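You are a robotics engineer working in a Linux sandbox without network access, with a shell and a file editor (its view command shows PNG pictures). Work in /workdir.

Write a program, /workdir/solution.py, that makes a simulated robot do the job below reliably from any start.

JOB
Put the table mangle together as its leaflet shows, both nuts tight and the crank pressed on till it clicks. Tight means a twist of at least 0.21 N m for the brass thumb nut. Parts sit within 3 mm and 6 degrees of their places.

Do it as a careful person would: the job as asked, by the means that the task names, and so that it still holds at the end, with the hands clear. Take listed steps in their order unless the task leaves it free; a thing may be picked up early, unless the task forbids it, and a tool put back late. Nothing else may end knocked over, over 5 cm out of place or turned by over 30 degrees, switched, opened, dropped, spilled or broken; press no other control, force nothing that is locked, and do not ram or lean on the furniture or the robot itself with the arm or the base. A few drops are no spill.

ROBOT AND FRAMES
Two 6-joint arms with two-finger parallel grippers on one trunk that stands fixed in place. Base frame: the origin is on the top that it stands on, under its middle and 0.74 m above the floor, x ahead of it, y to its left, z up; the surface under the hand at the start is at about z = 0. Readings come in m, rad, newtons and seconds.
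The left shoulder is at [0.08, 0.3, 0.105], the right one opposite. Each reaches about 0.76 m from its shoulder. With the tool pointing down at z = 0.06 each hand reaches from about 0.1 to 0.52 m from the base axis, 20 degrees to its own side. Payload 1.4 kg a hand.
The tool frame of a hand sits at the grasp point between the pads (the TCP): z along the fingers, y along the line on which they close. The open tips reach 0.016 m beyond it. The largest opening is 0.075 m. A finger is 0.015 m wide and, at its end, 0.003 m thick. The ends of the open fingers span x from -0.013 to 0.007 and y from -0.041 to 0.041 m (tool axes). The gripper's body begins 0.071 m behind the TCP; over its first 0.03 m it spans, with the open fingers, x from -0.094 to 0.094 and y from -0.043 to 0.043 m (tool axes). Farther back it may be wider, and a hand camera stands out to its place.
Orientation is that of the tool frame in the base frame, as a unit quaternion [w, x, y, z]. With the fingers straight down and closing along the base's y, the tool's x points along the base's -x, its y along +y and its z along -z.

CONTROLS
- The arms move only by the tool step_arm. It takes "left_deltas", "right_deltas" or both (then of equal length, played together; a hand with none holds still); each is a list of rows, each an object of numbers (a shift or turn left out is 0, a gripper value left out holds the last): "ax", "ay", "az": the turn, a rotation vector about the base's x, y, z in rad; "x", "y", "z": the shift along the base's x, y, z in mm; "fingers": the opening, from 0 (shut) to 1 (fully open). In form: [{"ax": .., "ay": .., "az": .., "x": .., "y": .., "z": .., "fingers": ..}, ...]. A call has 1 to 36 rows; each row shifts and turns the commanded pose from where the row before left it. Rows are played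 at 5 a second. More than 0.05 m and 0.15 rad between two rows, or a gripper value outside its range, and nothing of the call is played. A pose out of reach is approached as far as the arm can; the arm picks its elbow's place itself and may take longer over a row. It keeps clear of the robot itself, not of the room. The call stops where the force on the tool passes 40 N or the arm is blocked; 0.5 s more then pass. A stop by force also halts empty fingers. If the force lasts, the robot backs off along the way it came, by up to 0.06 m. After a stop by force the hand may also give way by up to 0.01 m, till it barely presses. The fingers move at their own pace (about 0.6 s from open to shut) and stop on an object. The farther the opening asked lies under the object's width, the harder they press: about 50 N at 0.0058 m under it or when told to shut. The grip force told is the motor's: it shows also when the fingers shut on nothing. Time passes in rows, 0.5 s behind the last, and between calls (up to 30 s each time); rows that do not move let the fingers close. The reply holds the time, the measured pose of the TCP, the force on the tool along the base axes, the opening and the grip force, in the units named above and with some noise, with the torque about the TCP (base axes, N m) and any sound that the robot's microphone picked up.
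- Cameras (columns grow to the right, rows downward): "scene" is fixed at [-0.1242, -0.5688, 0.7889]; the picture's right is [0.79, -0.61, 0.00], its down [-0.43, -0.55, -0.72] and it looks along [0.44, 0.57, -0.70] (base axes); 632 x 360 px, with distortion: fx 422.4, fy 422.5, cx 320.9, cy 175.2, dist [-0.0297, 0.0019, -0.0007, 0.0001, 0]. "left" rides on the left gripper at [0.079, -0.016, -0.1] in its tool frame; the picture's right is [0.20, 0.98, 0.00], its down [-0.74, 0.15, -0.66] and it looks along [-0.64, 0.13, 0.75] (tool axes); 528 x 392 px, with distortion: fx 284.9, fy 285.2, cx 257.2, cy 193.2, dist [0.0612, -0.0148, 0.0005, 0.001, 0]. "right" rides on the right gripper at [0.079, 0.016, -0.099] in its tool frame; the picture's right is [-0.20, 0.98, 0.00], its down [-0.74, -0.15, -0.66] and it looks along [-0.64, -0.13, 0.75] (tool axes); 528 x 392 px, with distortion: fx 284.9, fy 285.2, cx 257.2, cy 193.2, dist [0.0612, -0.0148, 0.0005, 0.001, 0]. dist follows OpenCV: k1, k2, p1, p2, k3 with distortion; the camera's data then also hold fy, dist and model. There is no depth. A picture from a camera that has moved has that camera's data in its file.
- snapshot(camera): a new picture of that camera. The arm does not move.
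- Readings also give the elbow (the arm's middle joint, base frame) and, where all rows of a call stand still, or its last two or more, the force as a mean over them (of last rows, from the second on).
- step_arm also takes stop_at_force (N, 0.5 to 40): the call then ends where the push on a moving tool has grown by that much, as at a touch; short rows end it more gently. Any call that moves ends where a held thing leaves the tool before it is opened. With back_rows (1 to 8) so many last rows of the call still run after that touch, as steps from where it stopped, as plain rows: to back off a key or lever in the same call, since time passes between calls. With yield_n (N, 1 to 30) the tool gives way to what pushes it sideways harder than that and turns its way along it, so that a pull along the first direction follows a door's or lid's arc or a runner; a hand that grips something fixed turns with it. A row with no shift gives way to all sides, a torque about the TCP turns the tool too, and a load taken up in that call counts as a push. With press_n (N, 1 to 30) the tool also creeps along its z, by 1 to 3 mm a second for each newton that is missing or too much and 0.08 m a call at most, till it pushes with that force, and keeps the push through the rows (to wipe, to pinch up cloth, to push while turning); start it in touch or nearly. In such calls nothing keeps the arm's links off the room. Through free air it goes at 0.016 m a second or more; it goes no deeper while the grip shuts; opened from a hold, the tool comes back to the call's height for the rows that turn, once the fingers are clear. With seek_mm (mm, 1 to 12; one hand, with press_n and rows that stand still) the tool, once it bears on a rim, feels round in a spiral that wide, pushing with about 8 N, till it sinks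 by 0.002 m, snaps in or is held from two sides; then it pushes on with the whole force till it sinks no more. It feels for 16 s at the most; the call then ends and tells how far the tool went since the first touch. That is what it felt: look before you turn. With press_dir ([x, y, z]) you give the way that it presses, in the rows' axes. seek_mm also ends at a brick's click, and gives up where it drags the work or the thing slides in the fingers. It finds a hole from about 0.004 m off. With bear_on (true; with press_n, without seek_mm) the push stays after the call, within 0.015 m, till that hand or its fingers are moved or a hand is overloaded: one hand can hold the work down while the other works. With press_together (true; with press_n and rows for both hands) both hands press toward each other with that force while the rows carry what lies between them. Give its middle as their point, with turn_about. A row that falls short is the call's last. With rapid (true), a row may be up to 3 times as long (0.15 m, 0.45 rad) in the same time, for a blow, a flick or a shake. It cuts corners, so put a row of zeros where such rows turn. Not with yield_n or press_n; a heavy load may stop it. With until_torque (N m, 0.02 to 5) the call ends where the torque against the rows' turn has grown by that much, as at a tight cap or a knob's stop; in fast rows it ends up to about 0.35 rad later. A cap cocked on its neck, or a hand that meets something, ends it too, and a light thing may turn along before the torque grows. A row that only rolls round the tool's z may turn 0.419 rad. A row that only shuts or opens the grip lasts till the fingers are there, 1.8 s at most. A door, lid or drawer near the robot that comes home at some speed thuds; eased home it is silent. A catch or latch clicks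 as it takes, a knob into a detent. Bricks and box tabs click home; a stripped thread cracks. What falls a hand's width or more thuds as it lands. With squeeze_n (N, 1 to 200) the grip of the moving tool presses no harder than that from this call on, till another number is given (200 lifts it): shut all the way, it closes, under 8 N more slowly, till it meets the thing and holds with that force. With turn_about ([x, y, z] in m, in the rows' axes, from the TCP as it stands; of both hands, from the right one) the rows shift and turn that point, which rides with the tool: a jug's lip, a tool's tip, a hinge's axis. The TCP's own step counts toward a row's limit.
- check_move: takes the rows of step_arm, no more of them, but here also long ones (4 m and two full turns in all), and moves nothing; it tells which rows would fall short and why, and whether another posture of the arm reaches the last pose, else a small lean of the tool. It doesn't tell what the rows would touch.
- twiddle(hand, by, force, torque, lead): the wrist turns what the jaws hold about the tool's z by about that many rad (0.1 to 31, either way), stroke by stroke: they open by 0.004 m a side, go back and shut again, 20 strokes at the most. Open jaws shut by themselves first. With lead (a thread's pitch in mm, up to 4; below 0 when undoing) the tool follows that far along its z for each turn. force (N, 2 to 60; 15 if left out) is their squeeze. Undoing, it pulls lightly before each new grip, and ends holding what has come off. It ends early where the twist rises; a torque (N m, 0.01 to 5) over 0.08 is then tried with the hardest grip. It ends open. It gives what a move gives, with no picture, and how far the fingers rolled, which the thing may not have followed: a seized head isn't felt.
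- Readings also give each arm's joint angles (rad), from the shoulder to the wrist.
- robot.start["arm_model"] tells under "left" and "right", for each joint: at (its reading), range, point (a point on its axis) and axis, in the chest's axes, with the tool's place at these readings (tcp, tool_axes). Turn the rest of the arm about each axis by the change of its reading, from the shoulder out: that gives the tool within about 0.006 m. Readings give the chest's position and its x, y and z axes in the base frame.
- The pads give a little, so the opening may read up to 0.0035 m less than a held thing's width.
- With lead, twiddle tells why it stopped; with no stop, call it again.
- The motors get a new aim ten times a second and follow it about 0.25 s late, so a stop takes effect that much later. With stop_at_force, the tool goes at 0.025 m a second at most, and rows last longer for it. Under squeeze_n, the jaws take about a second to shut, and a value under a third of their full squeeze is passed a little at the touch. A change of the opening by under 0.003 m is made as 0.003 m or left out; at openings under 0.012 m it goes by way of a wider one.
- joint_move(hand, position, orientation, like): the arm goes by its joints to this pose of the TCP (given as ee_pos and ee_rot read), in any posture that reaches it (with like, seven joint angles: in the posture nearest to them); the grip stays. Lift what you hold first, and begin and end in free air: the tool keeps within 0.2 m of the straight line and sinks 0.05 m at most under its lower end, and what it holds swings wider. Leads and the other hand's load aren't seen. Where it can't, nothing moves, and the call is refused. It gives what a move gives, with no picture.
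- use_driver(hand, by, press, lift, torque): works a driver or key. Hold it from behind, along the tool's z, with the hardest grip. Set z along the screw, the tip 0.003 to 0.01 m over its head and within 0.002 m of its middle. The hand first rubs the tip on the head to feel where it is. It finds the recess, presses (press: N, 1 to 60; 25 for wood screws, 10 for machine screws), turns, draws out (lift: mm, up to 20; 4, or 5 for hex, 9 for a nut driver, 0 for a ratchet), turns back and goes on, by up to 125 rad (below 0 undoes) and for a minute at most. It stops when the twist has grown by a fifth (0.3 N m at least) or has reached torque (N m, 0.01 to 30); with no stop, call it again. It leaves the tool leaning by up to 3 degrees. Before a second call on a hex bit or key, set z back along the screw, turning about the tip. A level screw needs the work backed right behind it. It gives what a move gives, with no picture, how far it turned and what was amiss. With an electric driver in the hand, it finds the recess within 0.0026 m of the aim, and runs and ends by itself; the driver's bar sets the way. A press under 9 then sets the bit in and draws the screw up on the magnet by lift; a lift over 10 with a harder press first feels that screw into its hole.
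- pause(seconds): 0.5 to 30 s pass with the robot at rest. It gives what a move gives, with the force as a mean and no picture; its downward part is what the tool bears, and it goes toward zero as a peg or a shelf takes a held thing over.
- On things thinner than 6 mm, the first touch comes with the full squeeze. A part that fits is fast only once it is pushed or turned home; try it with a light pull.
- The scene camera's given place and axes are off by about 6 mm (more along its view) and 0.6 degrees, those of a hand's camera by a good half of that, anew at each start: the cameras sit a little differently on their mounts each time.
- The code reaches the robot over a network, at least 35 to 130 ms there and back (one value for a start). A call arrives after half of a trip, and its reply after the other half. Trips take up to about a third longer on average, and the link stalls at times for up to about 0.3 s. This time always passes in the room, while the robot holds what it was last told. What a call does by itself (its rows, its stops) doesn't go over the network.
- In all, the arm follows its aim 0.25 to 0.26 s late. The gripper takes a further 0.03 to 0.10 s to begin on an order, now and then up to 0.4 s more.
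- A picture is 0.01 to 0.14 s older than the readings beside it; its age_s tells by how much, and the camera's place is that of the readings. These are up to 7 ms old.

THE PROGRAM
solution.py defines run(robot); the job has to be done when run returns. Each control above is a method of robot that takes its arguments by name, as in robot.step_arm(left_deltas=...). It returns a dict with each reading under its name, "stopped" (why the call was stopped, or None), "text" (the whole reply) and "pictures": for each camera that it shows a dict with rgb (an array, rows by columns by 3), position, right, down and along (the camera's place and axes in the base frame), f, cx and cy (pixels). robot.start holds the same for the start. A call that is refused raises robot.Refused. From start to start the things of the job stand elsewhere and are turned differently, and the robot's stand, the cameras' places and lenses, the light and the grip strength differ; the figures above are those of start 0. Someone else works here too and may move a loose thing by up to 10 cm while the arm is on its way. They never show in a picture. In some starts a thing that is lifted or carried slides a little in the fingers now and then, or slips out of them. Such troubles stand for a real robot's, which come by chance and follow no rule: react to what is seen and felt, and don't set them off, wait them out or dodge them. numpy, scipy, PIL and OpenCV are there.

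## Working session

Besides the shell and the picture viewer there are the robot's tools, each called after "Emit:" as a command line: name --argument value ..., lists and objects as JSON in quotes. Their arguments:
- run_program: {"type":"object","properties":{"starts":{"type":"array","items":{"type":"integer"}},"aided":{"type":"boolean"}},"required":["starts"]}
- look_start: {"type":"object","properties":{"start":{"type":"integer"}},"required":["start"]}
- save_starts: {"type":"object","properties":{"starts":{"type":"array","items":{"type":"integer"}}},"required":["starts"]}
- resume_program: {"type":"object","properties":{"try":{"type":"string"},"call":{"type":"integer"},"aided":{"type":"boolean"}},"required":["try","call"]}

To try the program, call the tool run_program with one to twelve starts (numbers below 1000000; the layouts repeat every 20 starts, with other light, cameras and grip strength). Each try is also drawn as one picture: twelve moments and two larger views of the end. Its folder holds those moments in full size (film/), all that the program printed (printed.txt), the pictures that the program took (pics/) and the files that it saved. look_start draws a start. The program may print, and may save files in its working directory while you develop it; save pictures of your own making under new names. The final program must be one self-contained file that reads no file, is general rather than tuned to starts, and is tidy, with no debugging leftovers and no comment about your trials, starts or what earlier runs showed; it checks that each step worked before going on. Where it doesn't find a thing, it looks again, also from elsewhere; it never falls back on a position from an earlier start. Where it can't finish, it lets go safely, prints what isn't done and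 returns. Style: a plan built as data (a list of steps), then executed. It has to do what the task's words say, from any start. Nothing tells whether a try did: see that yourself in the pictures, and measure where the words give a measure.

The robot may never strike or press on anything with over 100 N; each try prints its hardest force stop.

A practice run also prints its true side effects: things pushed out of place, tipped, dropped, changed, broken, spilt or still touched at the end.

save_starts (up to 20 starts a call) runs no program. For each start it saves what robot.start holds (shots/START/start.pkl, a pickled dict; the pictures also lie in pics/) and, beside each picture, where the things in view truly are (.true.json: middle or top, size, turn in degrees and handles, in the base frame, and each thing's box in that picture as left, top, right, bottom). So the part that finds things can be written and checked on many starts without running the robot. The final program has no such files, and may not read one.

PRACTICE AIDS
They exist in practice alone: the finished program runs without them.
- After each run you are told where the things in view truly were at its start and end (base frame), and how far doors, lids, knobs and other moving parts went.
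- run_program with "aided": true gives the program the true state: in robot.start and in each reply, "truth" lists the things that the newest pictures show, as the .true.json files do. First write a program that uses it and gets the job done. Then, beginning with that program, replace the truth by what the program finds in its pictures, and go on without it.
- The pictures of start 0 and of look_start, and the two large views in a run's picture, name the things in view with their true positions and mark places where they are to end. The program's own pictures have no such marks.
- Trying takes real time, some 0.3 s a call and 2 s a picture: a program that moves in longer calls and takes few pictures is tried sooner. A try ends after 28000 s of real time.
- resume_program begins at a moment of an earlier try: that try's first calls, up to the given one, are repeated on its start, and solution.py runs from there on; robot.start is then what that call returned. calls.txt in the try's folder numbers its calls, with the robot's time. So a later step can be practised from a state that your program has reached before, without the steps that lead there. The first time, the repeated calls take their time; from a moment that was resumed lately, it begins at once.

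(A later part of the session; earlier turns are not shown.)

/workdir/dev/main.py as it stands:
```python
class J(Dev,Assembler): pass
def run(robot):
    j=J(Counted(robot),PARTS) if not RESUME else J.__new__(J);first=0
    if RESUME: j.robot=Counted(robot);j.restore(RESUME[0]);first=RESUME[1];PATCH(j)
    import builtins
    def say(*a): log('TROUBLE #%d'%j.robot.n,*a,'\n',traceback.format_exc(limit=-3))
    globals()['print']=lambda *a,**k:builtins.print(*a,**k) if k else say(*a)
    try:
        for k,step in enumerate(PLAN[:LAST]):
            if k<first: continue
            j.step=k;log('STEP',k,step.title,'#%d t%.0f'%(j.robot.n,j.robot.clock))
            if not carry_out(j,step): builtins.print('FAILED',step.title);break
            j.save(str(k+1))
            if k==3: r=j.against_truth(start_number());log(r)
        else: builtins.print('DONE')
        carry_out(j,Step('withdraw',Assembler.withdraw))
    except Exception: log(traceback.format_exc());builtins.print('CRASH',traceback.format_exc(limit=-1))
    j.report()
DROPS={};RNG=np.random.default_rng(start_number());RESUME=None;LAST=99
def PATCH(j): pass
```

View /tmp/a.png

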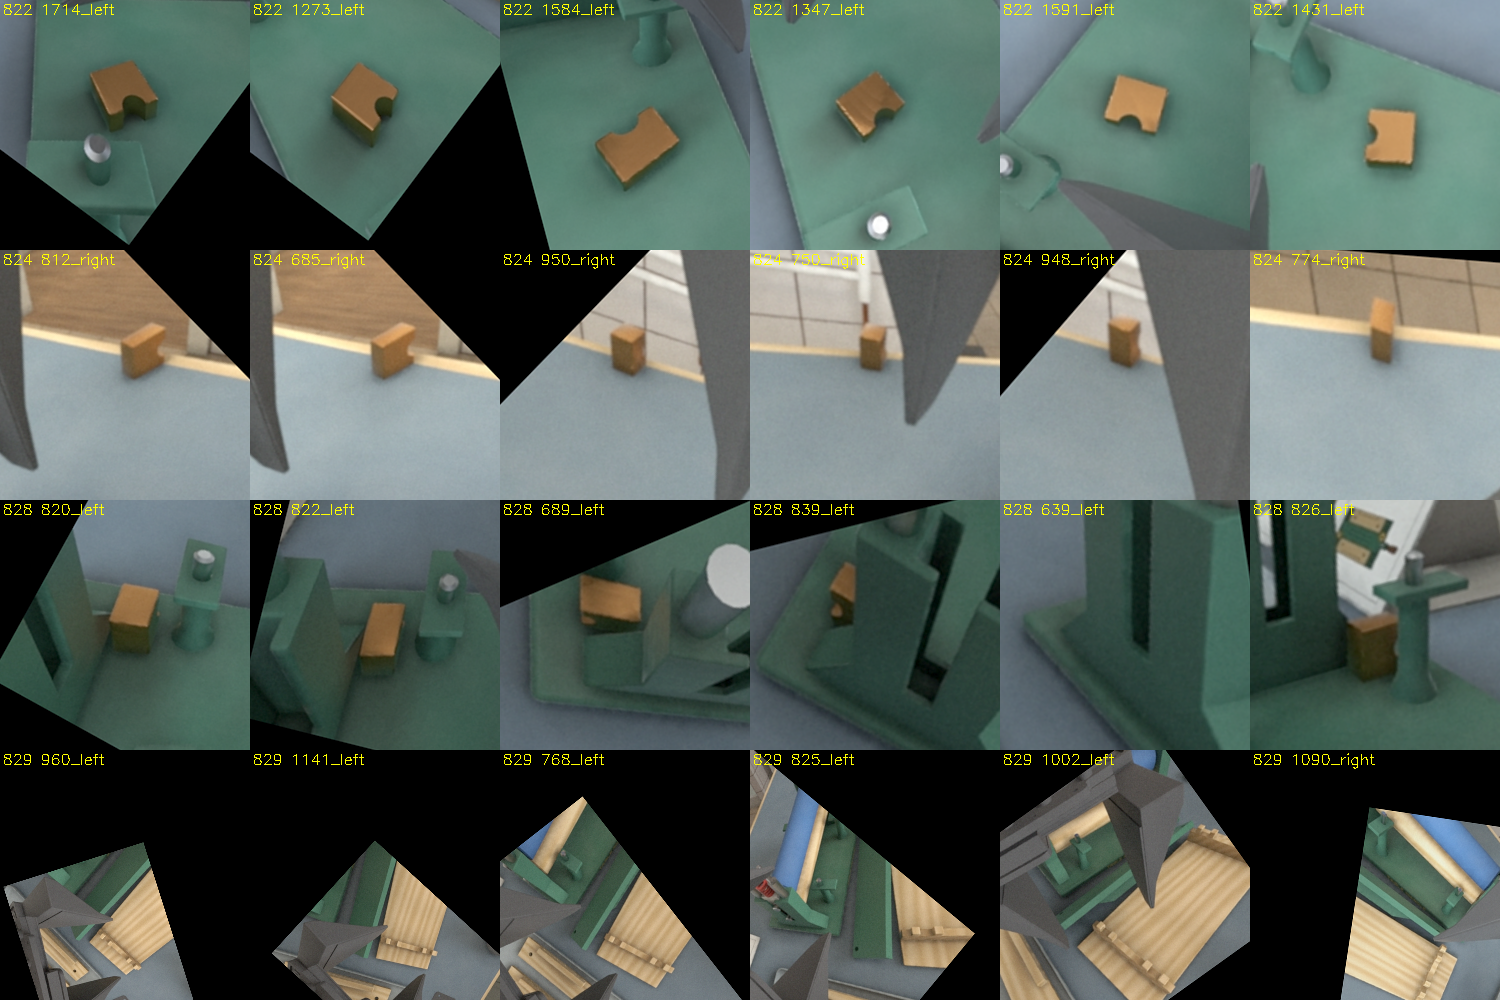

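```bash
cd /workdir && ls src && wc -l src/* && ls dev | head -100 && cat dev/mk.sh && cat dev/again.py
```

```text
10_geometry.py
20_models.py
30_vision.py
35_table.py
40_arm.py
50_belief.py
60_planning.py
65_grasping.py
70_robot.py
75_finding.py
80_handling.py
85_fastening.py
90_plan.py
   302 src/10_geometry.py
    93 src/20_models.py
   264 src/30_vision.py
    57 src/35_table.py
   117 src/40_arm.py
   239 src/50_belief.py
   175 src/60_planning.py
   303 src/65_grasping.py
   241 src/70_robot.py
   501 src/75_finding.py
   485 src/80_handling.py
   164 src/85_fastening.py
    67 src/90_plan.py
  3008 total
again.py
ba0.py
bench.py
bev.py
bset.py
cams004.pkl
ck.py
cm.py
cm2.py
col.py
drop.py
e1.py
e2.py
e3.py
e4.py
e5.py
ev.py
ev2.py
ev3.py
f2.py
f3.py
f4.py
f5.py
f6.py
fake.py
feas.py
final.py
final_034.py
final_045.py
fing.py
fr.pkl
fr.py
frfit.py
g1.py
gm.py
harness.py
hp.py
kc.pkl
kc.py
kc2.py
kin0.py
lay.py
lg.sh
lib.py
lie.py
lint.py
lm.py
m.py
main.py
mk.sh
models.py
mont.py
onrest.py
ov0.py
parts.py
res1.py
rp.py
sf.py
sol_024.py
sol_025.py
sol_026.py
sol_027.py
sol_028.py
src_025b
src_026
src_027
src_033
src_034
src_040
src_045
ss.py
stf.py
sub.py
toss.py
toss2.py
tr.sh
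tri.py
truth.py
vl.py
x1.py
x2.py
x3.py
x4.py
x5.py
x6.py
x7.py
x8.py
xlib.py
y1.py
y2.py
y3.py
y4.py
y5.py
y6.py
y7.py
y8.py
y9.py
z1.py
z10.py
z11.py
#!/bin/bash
# mk.sh 'python overrides' : build solution.py from the modules + harness + dev/main.py
cd /workdir; (cat src/[0-9]*.py dev/harness.py dev/main.py; echo "$1") > solution.py; python3 -m py_compile solution.py
# resume with a fresh mind: SEATED steps are taken as done, then the TODO steps run; HINT = where the upset part lies
J.save=lambda s,tag:None
J.noted=lambda s,arm,shot,body,before,fit:log('    #%d'%shot.n,arm.name[0],body.name,'sup %.2f n %d'%(fit.support,fit.count),'fit',short(motion(fit.values)))
def run(robot):
    import builtins
    c=Counted(robot);first=pickle.load(open('/workdir/shots/%d/start.pkl'%start_number(),'rb'))
    c.start={**first,**robot.pause(seconds=.5),'pictures':first['pictures']}
    j=J(c,PARTS)
    def say(*a): log('TROUBLE #%d'%j.robot.n,*a)
    globals()['print']=lambda *a,**k:builtins.print(*a,**k) if k else say(*a)
    for k in [0,2,*TODO]:
        if k==2:
            j.from_truth(start_number())
            for kind,seat in [PLAN[n].arguments for n in SEATED]:
                p=next(p for p in j.parts if p.kind is kind and not p.seat);j.suppose(p,j.frame,seat.pose,sigmas(.7,1));p.seat=seat
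        if k==TODO[0]: PATCH(j)
        j.step=k;log('STEP',k,PLAN[k].title,'#%d t%.0f'%(j.robot.n,j.robot.clock))
        if not carry_out(j,PLAN[k]): builtins.print('FAILED',PLAN[k].title);break
    else: builtins.print('DONE')
    carry_out(j,Step('withdraw',Assembler.withdraw));j.report()
def fallen(j,kind,at):
    p=next(p for p in j.parts if p.kind is kind and not p.seat);j.suppose(p,None,shift(*at),sigmas(20,20));j.miss(p)
```

```bash
cd /workdir && sed -n 1,620p solution.py
```

```text
"""Puts the table mangle together.

The plan at the end of this file lists the leaflet's steps, and `run` carries them out one by one. Parts are found
and measured by fitting their shapes to the edges in the hand cameras' pictures. The same fits keep correcting what
is believed of the arms, so that a part is steered into its seat by eye and then checked there. A step that goes
wrong is backed out of and tried again.
"""

import math
from collections import namedtuple
from contextlib import suppress
from dataclasses import dataclass
from functools import cached_property, lru_cache
from itertools import product

import cv2
import numpy as np
from scipy.sparse.csgraph import dijkstra
from scipy.spatial import ConvexHull, cKDTree
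from scipy.spatial.distance import cdist
from scipy.spatial.transform import Rotation

# ----------------------------------------------------------------------------
# Poses (4 x 4 matrices; lengths in mm, angles in rad)
# ----------------------------------------------------------------------------

DEG = math.pi / 180
X, Y, Z = np.eye(3)


def unit(v):
    v = np.asarray(v, float)
    return v / np.maximum(np.linalg.norm(v, axis=-1, keepdims=True), 1e-12)


def shift(x=0.0, y=0.0, z=0.0):
    pose = np.eye(4)
    pose[:3, 3] = x, y, z
    return pose


def turn(axis, angle=1.0):
    pose = np.eye(4)
    pose[:3, :3] = cv2.Rodrigues(np.asarray(axis, float) * angle)[0]
    return pose


def motion(v):
    """The pose of a shift v[:3] and a rotation vector v[3:]."""
    pose = turn(v[3:6])
    pose[:3, 3] = v[:3]
    return pose


def as_motion(pose):
    return np.r_[pose[:3, 3], Rotation.from_matrix(pose[:3, :3]).as_rotvec()]


def inverse(pose):
    back = np.eye(4)
    back[:3, :3] = pose[:3, :3].T
    back[:3, 3] = -pose[:3, :3].T @ pose[:3, 3]
    return back


def apply(pose, points):
    """Points carried by a pose, or by each pose of a stack."""
    if pose.ndim > 2:
        return np.asarray(points, float) @ pose[..., :3, :3].swapaxes(-1, -2) + pose[..., None, :3, 3]
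    return np.asarray(points, float) @ pose[:3, :3].T + pose[:3, 3]


def apart(a, b):
    """Distance and angle between two poses."""
    cosine = ((a[:3, :3] * b[:3, :3]).sum() - 1) / 2
    return np.linalg.norm(a[:3, 3] - b[:3, 3]), math.acos(min(1.0, max(-1.0, cosine)))


def blend(a, b, part):
    step = as_motion(inverse(a) @ b)
    return a @ motion(step * part)


def heading(pose):
    return math.atan2(pose[1, 0], pose[0, 0])


def spread(low, high, spacing):
    """Evenly spaced values from low to high, no farther apart than spacing."""
    return np.linspace(low, high, int(math.ceil(abs(high - low) / spacing)) + 1)


def thinned(points, spacing):
    return points[np.unique(np.round(points / spacing), axis=0, return_index=True)[1]]


def across(axis):
    """Two unit vectors at right angles to an axis and to each other."""
    u = unit(np.cross(axis, X if abs(axis[0]) < 0.8 else Y))
    return u, np.cross(axis, u)


# ----------------------------------------------------------------------------
# Solids made of convex pieces
# ----------------------------------------------------------------------------

SKIN = 0.12


class Hull:
    """A convex polyhedron; a blended one has no edges that show."""

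    def __init__(self, corners, colour, blended=False):
        self.corners, self.colour, self.blended = np.array(corners, float), colour, blended
        planes = []
        for plane in ConvexHull(self.corners).equations:
            if not any(np.abs(plane - known).max() < 1e-4 for known in planes):
                planes.append(plane)
        self.planes = np.array(planes)

    def moved(self, pose):
        return Hull(apply(pose, self.corners), self.colour, self.blended)

    def distance(self, points):
        return (points @ self.planes[:, :3].T + self.planes[:, 3]).max(-1)

    def entry(self, eye, rays):
        """Where each ray enters the piece (inf: nowhere)."""
        rate = rays @ self.planes[:, :3].T
        height = self.planes[:, :3] @ eye + self.planes[:, 3] + SKIN
        reach = -height / np.where(np.abs(rate) < 1e-9, 1e-9, rate)
        near = np.where(rate < 0, reach, -np.inf).max(1)
        far = np.where(rate >= 0, reach, np.inf).min(1)
        return np.where((near < far) & (near > 0), near, np.inf)

    def creases(self, spacing):
        """Points on the edges and the edges' directions."""
        on = np.abs(self.corners @ self.planes[:, :3].T + self.planes[:, 3]) < 1e-3
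        points, tangents = [], []
        for i, j in zip(*np.triu_indices(len(self.corners), 1)):
            side = self.corners[j] - self.corners[i]
            if (on[i] & on[j]).sum() >= 2 and np.linalg.norm(side) > 1.5:
                count = max(1, int(np.linalg.norm(side) / spacing))
                points.append(self.corners[i] + np.outer((np.arange(count) + 0.5) / count, side))
                tangents.append(np.tile(unit(side), (count, 1)))
        return np.vstack(points), np.vstack(tangents)

    def surface(self, spacing):
        points = [self.creases(spacing)[0], self.corners]
        for plane in self.planes:
            face = self.corners[np.abs(self.corners @ plane[:3] + plane[3]) < 1e-3]
            axes = np.array(across(plane[:3]))
            spans = [spread(side.min(), side.max(), spacing) for side in axes @ face.T]
            grid = np.stack(np.meshgrid(*spans), -1).reshape(-1, 2) @ axes - plane[3] * plane[:3]
            points.append(grid[self.distance(grid) < 0.01])
        return np.vstack(points)


class Rod:
    """A round bar from a to b; a blended one has no rims that show."""

    def __init__(self, a, b, radius, colour, blended=False):
        self.a, self.b = np.array(a, float), np.array(b, float)
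        self.radius, self.colour, self.blended = radius, colour, blended
        self.length = np.linalg.norm(self.b - self.a)
        self.axis = (self.b - self.a) / self.length
        u, v = across(self.axis)
        self.corners = np.array([end + radius * (i * u + j * v) for end in (self.a, self.b)
                                 for i in (-1, 1) for j in (-1, 1)])

    def moved(self, pose):
        return Rod(apply(pose, self.a), apply(pose, self.b), self.radius, self.colour, self.blended)

    def distance(self, points):
        along = (points - self.a) @ self.axis
        radial = np.linalg.norm(points - self.a - along[..., None] * self.axis, axis=-1)
        return np.maximum(radial - self.radius, np.abs(along - self.length / 2) - self.length / 2)

    def entry(self, eye, rays):
        start, rate = (eye - self.a) @ self.axis, rays @ self.axis
        offset, flat = eye - self.a - start * self.axis, rays - np.outer(rate, self.axis)
        a, b = (flat * flat).sum(1) + 1e-12, flat @ offset
        square = b * b - a * (offset @ offset - (self.radius - SKIN) ** 2)
        root = np.sqrt(np.maximum(square, 0))
        rate = np.where(np.abs(rate) < 1e-9, 1e-9, rate)
        ends = (SKIN - start) / rate, (self.length - SKIN - start) / rate
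        near = np.maximum((-b - root) / a, np.minimum(*ends))
        far = np.minimum((-b + root) / a, np.maximum(*ends))
        return np.where((square > 0) & (near < far) & (near > 0), near, np.inf)

    def creases(self, spacing):
        rims = [circle(end, self.axis, self.radius, spacing) for end in (self.a, self.b)]
        return np.vstack([rim[0] for rim in rims]), np.vstack([rim[1] for rim in rims])

    def surface(self, spacing):
        rings = [(self.a + self.axis * along, self.radius) for along in spread(0, self.length, spacing)]
        rings += [(end, radius) for end in (self.a, self.b) for radius in np.arange(0.1, self.radius, spacing)]
        return np.vstack([circle(centre, self.axis, radius, spacing)[0] for centre, radius in rings])

    def outline(self, eye, spacing):
        """Points on the two lines where the bar turns away from the eye."""
        offset = eye - self.a - ((eye - self.a) @ self.axis) * self.axis
        cosine = self.radius / max(np.linalg.norm(offset), 1e-6)
        if cosine > 0.9:
            return np.zeros((0, 3))
        toward, side = unit(offset), np.cross(self.axis, unit(offset))
        count = max(2, int(self.length / spacing))
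        line = self.a + np.outer((np.arange(count) + 0.5) / count, self.b - self.a)
        sine = math.sqrt(1 - cosine ** 2)
        return np.vstack([line + self.radius * (cosine * toward + s * sine * side) for s in (-1, 1)])


def circle(centre, axis, radius, spacing):
    u, v = across(axis)
    angles = np.linspace(0, 2 * math.pi, max(14, int(2 * math.pi * radius / spacing)), endpoint=False)
    cos, sin = np.cos(angles)[:, None], np.sin(angles)[:, None]
    return centre + radius * (cos * u + sin * v), cos * v - sin * u


def box(xs, ys, zs, colour, blended=False):
    return Hull([(x, y, z) for x in xs for y in ys for z in zs], colour, blended)


def prism(profile, ys, colour):
    """A profile in x and z, drawn out along y."""
    return Hull([(x, y, z) for x, z in profile for y in ys], colour)


def bore(centre, axis, radius):
    """The mouth of a hole, as a dark disc that lies in the face."""
    centre, axis = np.array(centre, float), np.array(axis, float)
    return Rod(centre - 0.5 * axis, centre + 0.05 * axis, radius, "hole")


class Solid:
    """A rigid thing: its pieces, and points on the edges that can show in a picture, or on its outline alone."""

    def __init__(self, pieces, spacing, outlined=False):
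        self.pieces, self.spacing = pieces, spacing
        self.colours = np.array([piece.colour for piece in pieces] + [""])
        self.blended = np.array([piece.blended or outlined for piece in pieces])
        self.corners = np.vstack([piece.corners for piece in pieces])
        self.extents = np.ptp(self.corners, axis=0)
        self.spans = np.maximum(np.roll(self.extents, 1), np.roll(self.extents, 2))
        self.middles = np.array([piece.corners.mean(0) for piece in pieces])
        self.radii = np.array([np.linalg.norm(piece.corners - middle, axis=1).max()
                               for piece, middle in zip(pieces, self.middles)])
        found = [self._open_creases(index) for index in range(len(pieces))]
        self.points, self.tangents, self.owners = (np.concatenate(part) for part in zip(*found))

    def _open_creases(self, index):
        """A piece's edges without those that are buried or lie in a flat face."""
        piece = self.pieces[index]
        points, tangents = piece.creases(self.spacing)
        if piece.blended:
            keep = np.zeros(len(points), bool)
        elif piece.colour == "hole":
            keep = (points - piece.a) @ piece.axis > piece.length / 2
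        else:
            u = unit(np.cross(tangents, (0.31, 0.57, 0.76)))
            v = np.cross(tangents, u)
            ring = np.stack([points + 0.3 * (math.cos(a) * u + math.sin(a) * v)
                             for a in np.linspace(0.1, 0.1 + 2 * math.pi, 24, endpoint=False)], 1)
            filled = (self.distance(ring) < 0.02).mean(1)
            keep = (filled < 0.8) & (np.abs(filled - 0.5) > 0.14)
        return points[keep], tangents[keep], np.full(keep.sum(), index)

    @cached_property
    def surface(self):
        return thinned(np.vstack([piece.surface(2.5) for piece in self.pieces]), 1.8)

    @cached_property
    def marks(self):
        """A few points, far apart, that stand for the whole."""
        marks = [self.points[0]]
        for _ in range(23):
            marks.append(self.points[cdist(self.points, marks).min(1).argmax()])
        return np.array(marks)

    def distance(self, points):
        return np.min([piece.distance(points) for piece in self.pieces], 0)

    def cast(self, eye, rays):
        """For unit rays: how far to the first piece, and which it is (-1: none)."""
        depth, which = np.full(len(rays), np.inf), np.full(len(rays), -1)
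        offsets = self.middles - eye
        passing = (offsets ** 2).sum(1) - (rays @ offsets.T) ** 2 < self.radii ** 2
        for index in np.flatnonzero(passing.any(0)):
            rows = np.flatnonzero(passing[:, index])
            entry = self.pieces[index].entry(eye, rays[rows])
            nearer = entry < depth[rows]
            depth[rows[nearer]], which[rows[nearer]] = entry[nearer], index
        return depth, which

    def edges(self, eye):
        """Points, directions and pieces of all edges and outlines, seen or hidden."""
        found = [(self.points, self.tangents, self.owners)]
        for index, piece in enumerate(self.pieces):
            if isinstance(piece, Rod) and piece.length > 2:
                line = piece.outline(eye, self.spacing)
                found.append((line, np.tile(piece.axis, (len(line), 1)), np.full(len(line), index)))
        return (np.concatenate(part) for part in zip(*found))


# ----------------------------------------------------------------------------
# The mangle. The frame's origin is under its middle, y runs along the rollers
# to the left, x from the front board to the rear one.
# ----------------------------------------------------------------------------

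POST_Y, POST_TOP, STUD_X, STUD_TOP, PILLAR_TOP = 124.0, 122.6, 22.5, 182.0, 155.0
PIN_X, PIN_Y, SHELF_TOP, PIN_TOP = 48.0, 75.0, 66.6, 79.5
BASE_TOP, REST_TOP, CRADLE_X, CRADLE_Z = 14.0, 6.0, 38.0, 32.0
HANDLE = np.array([62.0, -55, 0])
BOTH = (-1, 1)


def frame_solid():
    top, bead = BASE_TOP, 6.5
    a, b = 77.7 - bead, 145.1 - bead
    pieces = [box((-a, a), (-b, b), (0, top), "green", True)]
    for s in BOTH:
        pieces += [Rod((s * a, -b, 8.9), (s * a, b, 8.9), bead, "green", True),
                   Rod((-a, s * b, 8.9), (a, s * b, 8.9), bead, "green", True),
                   box((-14.5, 14.5), (s * 112.3, s * 135.6), (top, 49), "green"),
                   Rod((-s * STUD_X, s * POST_Y, PILLAR_TOP), (-s * STUD_X, s * POST_Y, STUD_TOP), 2.7, "steel")]
        for t in BOTH:
            pillar, pin = np.array([t * STUD_X, s * POST_Y, 0]), np.array([t * PIN_X, s * PIN_Y, 0])
            pieces += [box((t * 14.5, t * 30.5), (s * 112.3, s * 135.6), (top, POST_TOP), "green"),
                       box((t * 6.7, t * 14.5), (s * 112.3, s * 115.4), (49, POST_TOP), "green"),
                       box((t * 6.7, t * 14.5), (s * 132.5, s * 135.6), (49, POST_TOP), "green"),
                       prism([(t * 30.5, top), (t * 56, top), (t * 30.5, 47)], (s * 112.3, s * 135.6), "green"),
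                       Rod(pillar + POST_TOP * Z, pillar + PILLAR_TOP * Z, 6.1, "steel"),
                       box((t * 32.1, t * 71.7), (s * 66.25, s * 83.75), (62.5, SHELF_TOP), "green"),
                       Rod(pin + SHELF_TOP * Z, pin + (PIN_TOP - 2) * Z, 3.7, "steel", True),
                       Rod(pin + (PIN_TOP - 2) * Z, pin + PIN_TOP * Z, 2.9, "steel"),
                       Rod(pin + top * Z, pin + 62.5 * Z, 6.85, "green", True)]
    return Solid(pieces, 3.5)


def notched(plain, open_side, colour):
    """A slide block from its plain face to the face with the shaft's notch."""
    deep = math.copysign(6.3, open_side - plain)
    floor, knee = open_side - deep, open_side - 0.62 * deep
    pieces = [box((-13.5, 13.5), (-7.5, 7.5), (plain, floor), colour)]
    for t in BOTH:
        pieces += [prism([(t * 13.5, floor), (t * 13.5, knee), (t * 4.7, knee), (t * 1.6, floor)], (-7.5, 7.5), colour),
                   prism([(t * 13.5, knee), (t * 13.5, open_side), (t * 6.3, open_side), (t * 4.7, knee)],
                         (-7.5, 7.5), colour)]
    return pieces


def roller_solid(colour, right_end, stub=()):
    return Solid([Rod(-110 * Y, 110 * Y, 22, colour), Rod(110 * Y, 140 * Y, 5.6, "steel"),
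                  Rod(-110 * Y, -right_end * Y, 5.6, "steel"), *stub], 3)


def beam_solid():
    rib = Hull([(x, s * y, z) for x in (-6.8, 6.8) for s in BOTH for y, z in ((84, 10), (45, 32))], "green")
    holes = [bore((-s * STUD_X, s * POST_Y, 10), Z, 3.5) for s in BOTH]
    return Solid([box((-30, 30), (-138, 138), (0, 10), "green"), rib, *holes], 3)


def board_solid():
    holes = [bore((-4, s * PIN_Y, 8), Z, 4.5) for s in BOTH]
    rib = box((13.5, 25), (-60, 60), (8, 22), "wood")
    return Solid([box((-25, 25), (-100, 100), (0, 8), "wood"), rib, *holes], 2.5)


def crank_solid():
    """The origin is the mouth of the bore, which opens toward y; the arm points along x."""
    ys = np.linspace(24, 76.5, 14)
    radii = np.interp((ys[1:] + ys[:-1]) / 2, (24, 40, 56, 68, 76.5), (7.3, 9.8, 11, 10.6, 6))
    handle = [Rod((62, -start, 0), (62, -end, 0), radius, "handle", blended=end < ys[-1])
              for start, end, radius in zip(ys, ys[1:], radii)]
    return Solid([Rod(0 * Y, -24 * Y, 11, "green"), box((0, 68), (-15.2, -24), (-6, 6), "green"),
                  bore(0 * Y, Y, 4.6), *handle], 1.8)


def rest_solid():
    rails = [box((-58.4, 58.4), (s * 119.2, s * 128.7), (6, 26), "wood") for s in BOTH]
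    lugs = [box((x - 3.8, x + 3.8), (s * 119.2, s * 128.7), (26, 36), "wood") for s in BOTH for x in (-49, -27, 27, 49)]
    return Solid([box((-62.7, 62.7), (-165, 165), (5.3, 6), "wood"), *rails, *lugs], 4)


FRAME, REST, BEAM, BOARD, CRANK = frame_solid(), rest_solid(), beam_solid(), board_solid(), crank_solid()
BEARING = Solid(notched(0, 24, "bronze"), 1.3)
BLOCK = Solid([*notched(26.5, 0, "white"), Rod(26.5 * Z, 35.8 * Z, 4.5, "white", True),
               Rod(35.8 * Z, 38 * Z, 3.1, "white")], 1.3)
SPRING = Solid([Rod(0.1 * Z, 25.9 * Z, 8.0, "red")], 1.0, outlined=True)
NUT = Solid([Rod(6 * Z, 16 * Z, 14, "brass"), Rod(0 * Z, 6 * Z, 7, "brass"),
             bore(16 * Z, Z, 3), bore(0 * Z, -Z, 3)], 1.5)
WOOD_ROLLER = roller_solid("wood", 140)
RUBBER_ROLLER = roller_solid("blue", 146, [Rod(-146 * Y, -162 * Y, 4, "steel")])
ROLLER_CORE = Rod(-110 * Y, 110 * Y, 13, "")
LADEN_REST = Solid(REST.pieces + [piece.moved(shift(-CRADLE_X, 0, CRADLE_Z)) for piece in WOOD_ROLLER.pieces], 4)


# ----------------------------------------------------------------------------
# Pictures, and fitting solids to the edges in them
# ----------------------------------------------------------------------------

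# hue from, hue to (degrees), saturation from, saturation to
COLOURS = {
    "green": (88, 175, 0.09, 2.0),
    "blue": (205, 235, 0.30, 2.0),
    "wood": (20, 58, 0.14, 0.78),
    "bronze": (6, 100, 0.20, 2.0),
    "handle": (8, 29.5, 0.28, 2.0),
    "brass": (28, 105, 0.28, 2.0),
    "metal": (12, 62, 0.52, 2.0),
    "yellow": (36, 62, 0.50, 2.0),
    "red": (-18, 11, 0.45, 2.0),
    "white": (-180, 180, -1.0, 0.30),
    "steel": (-180, 180, -1.0, 0.45),
    "grey": (-180, 180, -1.0, 0.16),
}
NEUTRAL = ("white", "steel", "grey")
GRIPPER_TINT = np.array([1.03, 1.0, 0.97], np.float32)
PROFILE_STEP = 0.5
FEW_EDGES = 15

Edges = namedtuple("Edges", "points owners pixels normals inner outer")


def sample(image, pixels):
    pixels = pixels.astype(np.float32)
    return cv2.remap(image, pixels[..., 0], pixels[..., 1], cv2.INTER_LINEAR,
                     borderMode=cv2.BORDER_REPLICATE)


def whitening(picture):
    """The gains that make the gripper's body grey in a hand camera's picture."""
    body = np.asarray(picture["rgb"], np.float32)[-22:, 200:-200].mean((0, 1))
    return np.clip(body.mean() * GRIPPER_TINT / body, 0.85, 1.18)


class Shot:
    """A picture freed of distortion and colour cast, and its camera's pose as read."""

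    def __init__(self, picture, gains):
        self.focal = np.array([picture["f"], picture.get("fy", picture["f"])])
        self.centre = np.array([picture["cx"], picture["cy"]])
        matrix = np.array([[self.focal[0], 0, self.centre[0]], [0, self.focal[1], self.centre[1]], [0, 0, 1]])
        rgb = np.asarray(picture["rgb"], np.float32)
        self.size = np.array(rgb.shape[1::-1])
        maps = cv2.initUndistortRectifyMap(matrix, np.array(picture.get("dist", np.zeros(5)), float), None,
                                           matrix, rgb.shape[1::-1], cv2.CV_32FC1)
        covered = (maps[0] >= 0) & (maps[0] <= self.size[0] - 1) & (maps[1] >= 0) & (maps[1] <= self.size[1] - 1)
        self.margin = cv2.distanceTransform(np.pad(covered, 1).astype(np.uint8), cv2.DIST_L2, 3)[1:-1, 1:-1]
        self.rgb = np.clip(cv2.remap(rgb * gains, *maps, cv2.INTER_CUBIC, borderMode=cv2.BORDER_REPLICATE), 0, 290)
        smooth = cv2.GaussianBlur(self.rgb, (0, 0), 0.6)
        red, green, blue = smooth[..., 0], smooth[..., 1], smooth[..., 2]
        self.tone = np.dstack([(red + 2 * green + blue) / 4, 0.7 * (red - green), 0.35 * (red + green) - 0.7 * blue])
        self.hsv = cv2.cvtColor(cv2.GaussianBlur(self.rgb, (0, 0), 0.9) + 3, cv2.COLOR_RGB2HSV)
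        self.masks = {}
        self.read = np.eye(4)
        axes = np.array([picture["right"], picture["down"], picture["along"]]).T
        self.read[:3, :3] = Rotation.from_matrix(axes).as_matrix()
        self.read[:3, 3] = 1000 * np.asarray(picture["position"])

    def mask(self, colour):
        """How well each pixel goes with a colour, from 0 to 1."""
        if colour == "cream":
            level = self.hsv[..., 2] * (1 - self.hsv[..., 1])
            coarse = np.clip(level, 1, 255).astype(np.uint8)
            wide = cv2.morphologyEx(cv2.medianBlur(coarse, 7), cv2.MORPH_OPEN, np.ones((31, 31)))
            brighter = level / np.maximum(wide, cv2.medianBlur(coarse, 61))
            return self.mask("white") * np.clip((brighter - 1.08) / 0.14, 0, 1)
        if colour not in self.masks:
            low, high, pale, deep = COLOURS[colour]
            hue, saturation = self.hsv[..., 0], self.hsv[..., 1]
            off = np.abs((hue - (low + high) / 2 + 180) % 360 - 180) - (high - low) / 2
            fits = np.clip(0.5 + np.minimum(saturation - pale, deep - saturation) / 0.1, 0, 1)
            self.masks[colour] = fits if colour in NEUTRAL else fits * np.clip(0.5 - off / 8, 0, 1)
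        return self.masks[colour]

    @cached_property
    def grain(self):
        """For each pixel the direction of the step there as a doubled angle, the longer the clearer the step."""
        dx, dy = (cv2.Sobel(self.tone, -1, *order, scale=1 / 8) for order in ((1, 0), (0, 1)))
        power = (dx * dx + dy * dy).sum(2)
        usual = (1.5 + 0.012 * self.tone[..., 0]) ** 2 + 0.6 * power + 0.4 * cv2.dilate(power, np.ones((5, 5)))
        doubled = np.dstack([(dx * dx - dy * dy).sum(2) / usual, 2 * (dx * dy).sum(2) / usual])
        return cv2.GaussianBlur(doubled, (0, 0), 0.8)

    def project(self, points):
        return points[..., :2] / np.maximum(points[..., 2:], 1.0) * self.focal + self.centre

    def rays(self, pixels):
        flat = (np.asarray(pixels, float) - self.centre) / self.focal
        return unit(np.concatenate([flat, np.ones(flat.shape[:-1] + (1,))], -1))

    def shows(self, points, border=4):
        pixels = np.clip(self.project(points), 0, self.size - 1).astype(int)
        return (points[..., 2] > 25) & (self.margin[pixels[..., 1], pixels[..., 0]] > border)


def cast_all(placed, rays):
    """Depth and colour of the first solid along rays from the camera."""
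    depth, colour = np.full(len(rays), np.inf), np.full(len(rays), "", "U8")
    for solid, pose in placed:
        found, which = solid.cast(inverse(pose)[:3, 3], rays @ pose[:3, :3])
        nearer = found < depth
        depth[nearer], colour[nearer] = found[nearer], solid.colours[which[nearer]]
    return depth, colour


def unblocked(placed, points):
    """Which points, in the camera's frame, have no solid in front of them."""
    return cast_all(placed, unit(points))[0] > np.linalg.norm(points, axis=1) - 4


def visible_edges(shot, solid, pose, others=(), most=700, guard=2.5):
    """The edges of a solid that show, with the colours to be expected on their two sides."""
    points, tangents, owners = solid.edges(inverse(pose)[:3, 3])
    seen = apply(pose, points)
    pixels = shot.project(seen)
    along = shot.project(seen + 0.1 * tangents @ pose[:3, :3].T) - pixels
    distance = np.linalg.norm(seen, axis=1)
    foreshortening = np.linalg.norm(along, axis=1) * distance / (0.1 * shot.focal[0])
    rows = np.flatnonzero(shot.shows(seen) & (foreshortening > 0.25))
    rows = rows[cast_all([(solid, pose)], unit(seen[rows]))[0] > distance[rows] - 0.4]
    normals = unit(along[rows][:, ::-1] * (1, -1))

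    def beside(gap):
        return shot.rays(np.vstack([pixels[rows] - gap * normals, pixels[rows] + gap * normals]))

    if len(others) and len(rows):
        free = (cast_all(others, beside(guard))[0].reshape(2, -1) > distance[rows] - 1.0).all(0)
        rows, normals = rows[free], normals[free]
    if len(rows) > most:
        pick = np.random.default_rng(0).permutation(len(rows))[:most]
        rows, normals = rows[pick], normals[pick]
    inner, outer = cast_all([(solid, pose), *others], beside(1.8))[1].reshape(2, -1)
    real = (inner != outer) | ~solid.blended[owners[rows]]
    rows = rows[real]
    return Edges(points[rows], owners[rows], pixels[rows], normals[real], inner[real], outer[real])


def edge_profiles(shot, edges, reach):
    """Along each edge's normal: how strong a step there is, and how well its colours suit."""
    offsets = np.arange(-reach - 2, reach + 2.01, PROFILE_STEP)
    line = edges.pixels[:, None] + offsets[:, None] * edges.normals[:, None]
    tangent = edges.normals[:, None, ::-1] * (1, -1)
    tone = sum(sample(shot.tone, line + side * tangent) for side in (-1.0, 0.0, 1.0)) / 3
    step = tone[:, 5:-3] - tone[:, 3:-5]
    strength = np.linalg.norm(step, axis=2)
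    level = tone[:, 4:-4, 0]
    suits = np.ones_like(strength)
    for colour in set(edges.inner) | set(edges.outer):
        for own, other, sign in ((edges.inner, edges.outer, 1), (edges.outer, edges.inner, -1)):
            rows = np.flatnonzero(own == colour)
            if not len(rows) or colour == "":
                continue
            if colour == "hole":
                suits[rows] *= np.where(sign * step[rows, :, 0] > 0, 1.0, 0.2)
                continue
            member = sample(shot.mask(colour), line[rows])
            here, there = (member[:, :-8], member[:, 8:])[::sign]
            suits[rows] *= 0.12 + 0.88 * here
            differs = (other[rows] != colour) & (other[rows] != "hole")
            if colour not in NEUTRAL:
                suits[rows[differs]] *= 1 - np.where(other[rows[differs], None] == "", 0.7, 0.3) * there[differs]
    salient = strength ** 2 / (strength ** 2 + (2.5 + 0.022 * level) ** 2)
    peaks = np.zeros_like(suits)
    middle, before, after = strength[:, 1:-1], strength[:, :-2], strength[:, 2:]
    dominant = np.sqrt(strength / (cv2.dilate(strength, np.ones((1, 15), np.uint8)) + 1e-6))
    peaks[:, 1:-1] = ((middle >= before) & (middle > after)) * (salient * suits * dominant)[:, 1:-1]
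    places = np.tile(offsets[4:-4], (len(peaks), 1))
    bend = np.maximum(2 * middle - before - after, 1e-6)
    places[:, 1:-1] += PROFILE_STEP * np.clip(0.5 * (after - before) / bend, -1, 1)
    return places, peaks


def pick_peaks(places, peaks, expected, width):
    """For each edge the place and the worth of the best step near where it is expected."""
    worth = peaks * np.exp(-0.5 * ((places - expected[:, None]) / width) ** 2)
    rows, best = np.arange(len(peaks)), worth.argmax(1)
    return places[rows, best], peaks[rows, best] * (worth[rows, best] > 0.02)


Fit = namedtuple("Fit", "values information support weakest count")


def fit_edges(shot, placing, covariance, others=(), start=None, rounds=4, most=700):
    """Find the values for which placing(values), a list of (solid, pose in the camera), suits the picture.

    The values are expected round zero with the given covariance. The result tells how much the picture
    alone says about them, and which share of the edges in view were found where they belong: of all,
    and of those in the direction that fared worst.
    """
    size = len(covariance)
    prior = np.linalg.inv(covariance)
    values = np.zeros(size) if start is None else np.array(start, float)
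    root = np.linalg.cholesky(covariance)
    generator = np.random.default_rng(1)
    for index in range(rounds):
        placed = placing(values)
        nudged = [placing(values + 1e-3 * root[:, k]) for k in range(size)]
        found, slopes = [], []
        for k, (solid, pose) in enumerate(placed):
            edges = visible_edges(shot, solid, pose, [*placed[:k], *placed[k + 1:], *others], most // len(placed))
            found.append(edges)
            slopes.append(np.stack([((shot.project(apply(near[k][1], edges.points)) - edges.pixels)
                                     * edges.normals).sum(1) / 1e-3 for near in nudged], 1))
        edges = Edges(*(np.concatenate(part) for part in zip(*found)))
        if len(edges.points) < 8:
            return Fit(values, np.zeros((size, size)), 0.0, 0.0, len(edges.points))
        slope = np.vstack(slopes) @ np.linalg.inv(root)
        scale = (1.0, 0.3)[index] if index < min(2, rounds - 2) else 0.0
        reach = int(np.clip(2.8 * scale * np.percentile(np.linalg.norm(slope @ root, axis=1), 80), 5, 60))
        places, peaks = edge_profiles(shot, edges, reach)
        change = np.zeros(size)
        if scale:
            change = search_peaks(peaks, reach, slope, scale * root, values, prior, generator)
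        for width in (2.5, 1.6, 1.1, 0.9) if index < rounds - 1 else (1.1, 0.9, 0.9):
            target, worth = pick_peaks(places, peaks, slope @ change, width)
            weight = worth / (1 + ((target - slope @ change) / (0.55 * width)) ** 2) ** 2
            information = slope.T @ (slope * weight[:, None]) / 0.7 ** 2
            change = np.linalg.solve(information + prior, slope.T @ (weight * target) / 0.7 ** 2 - prior @ values)
```

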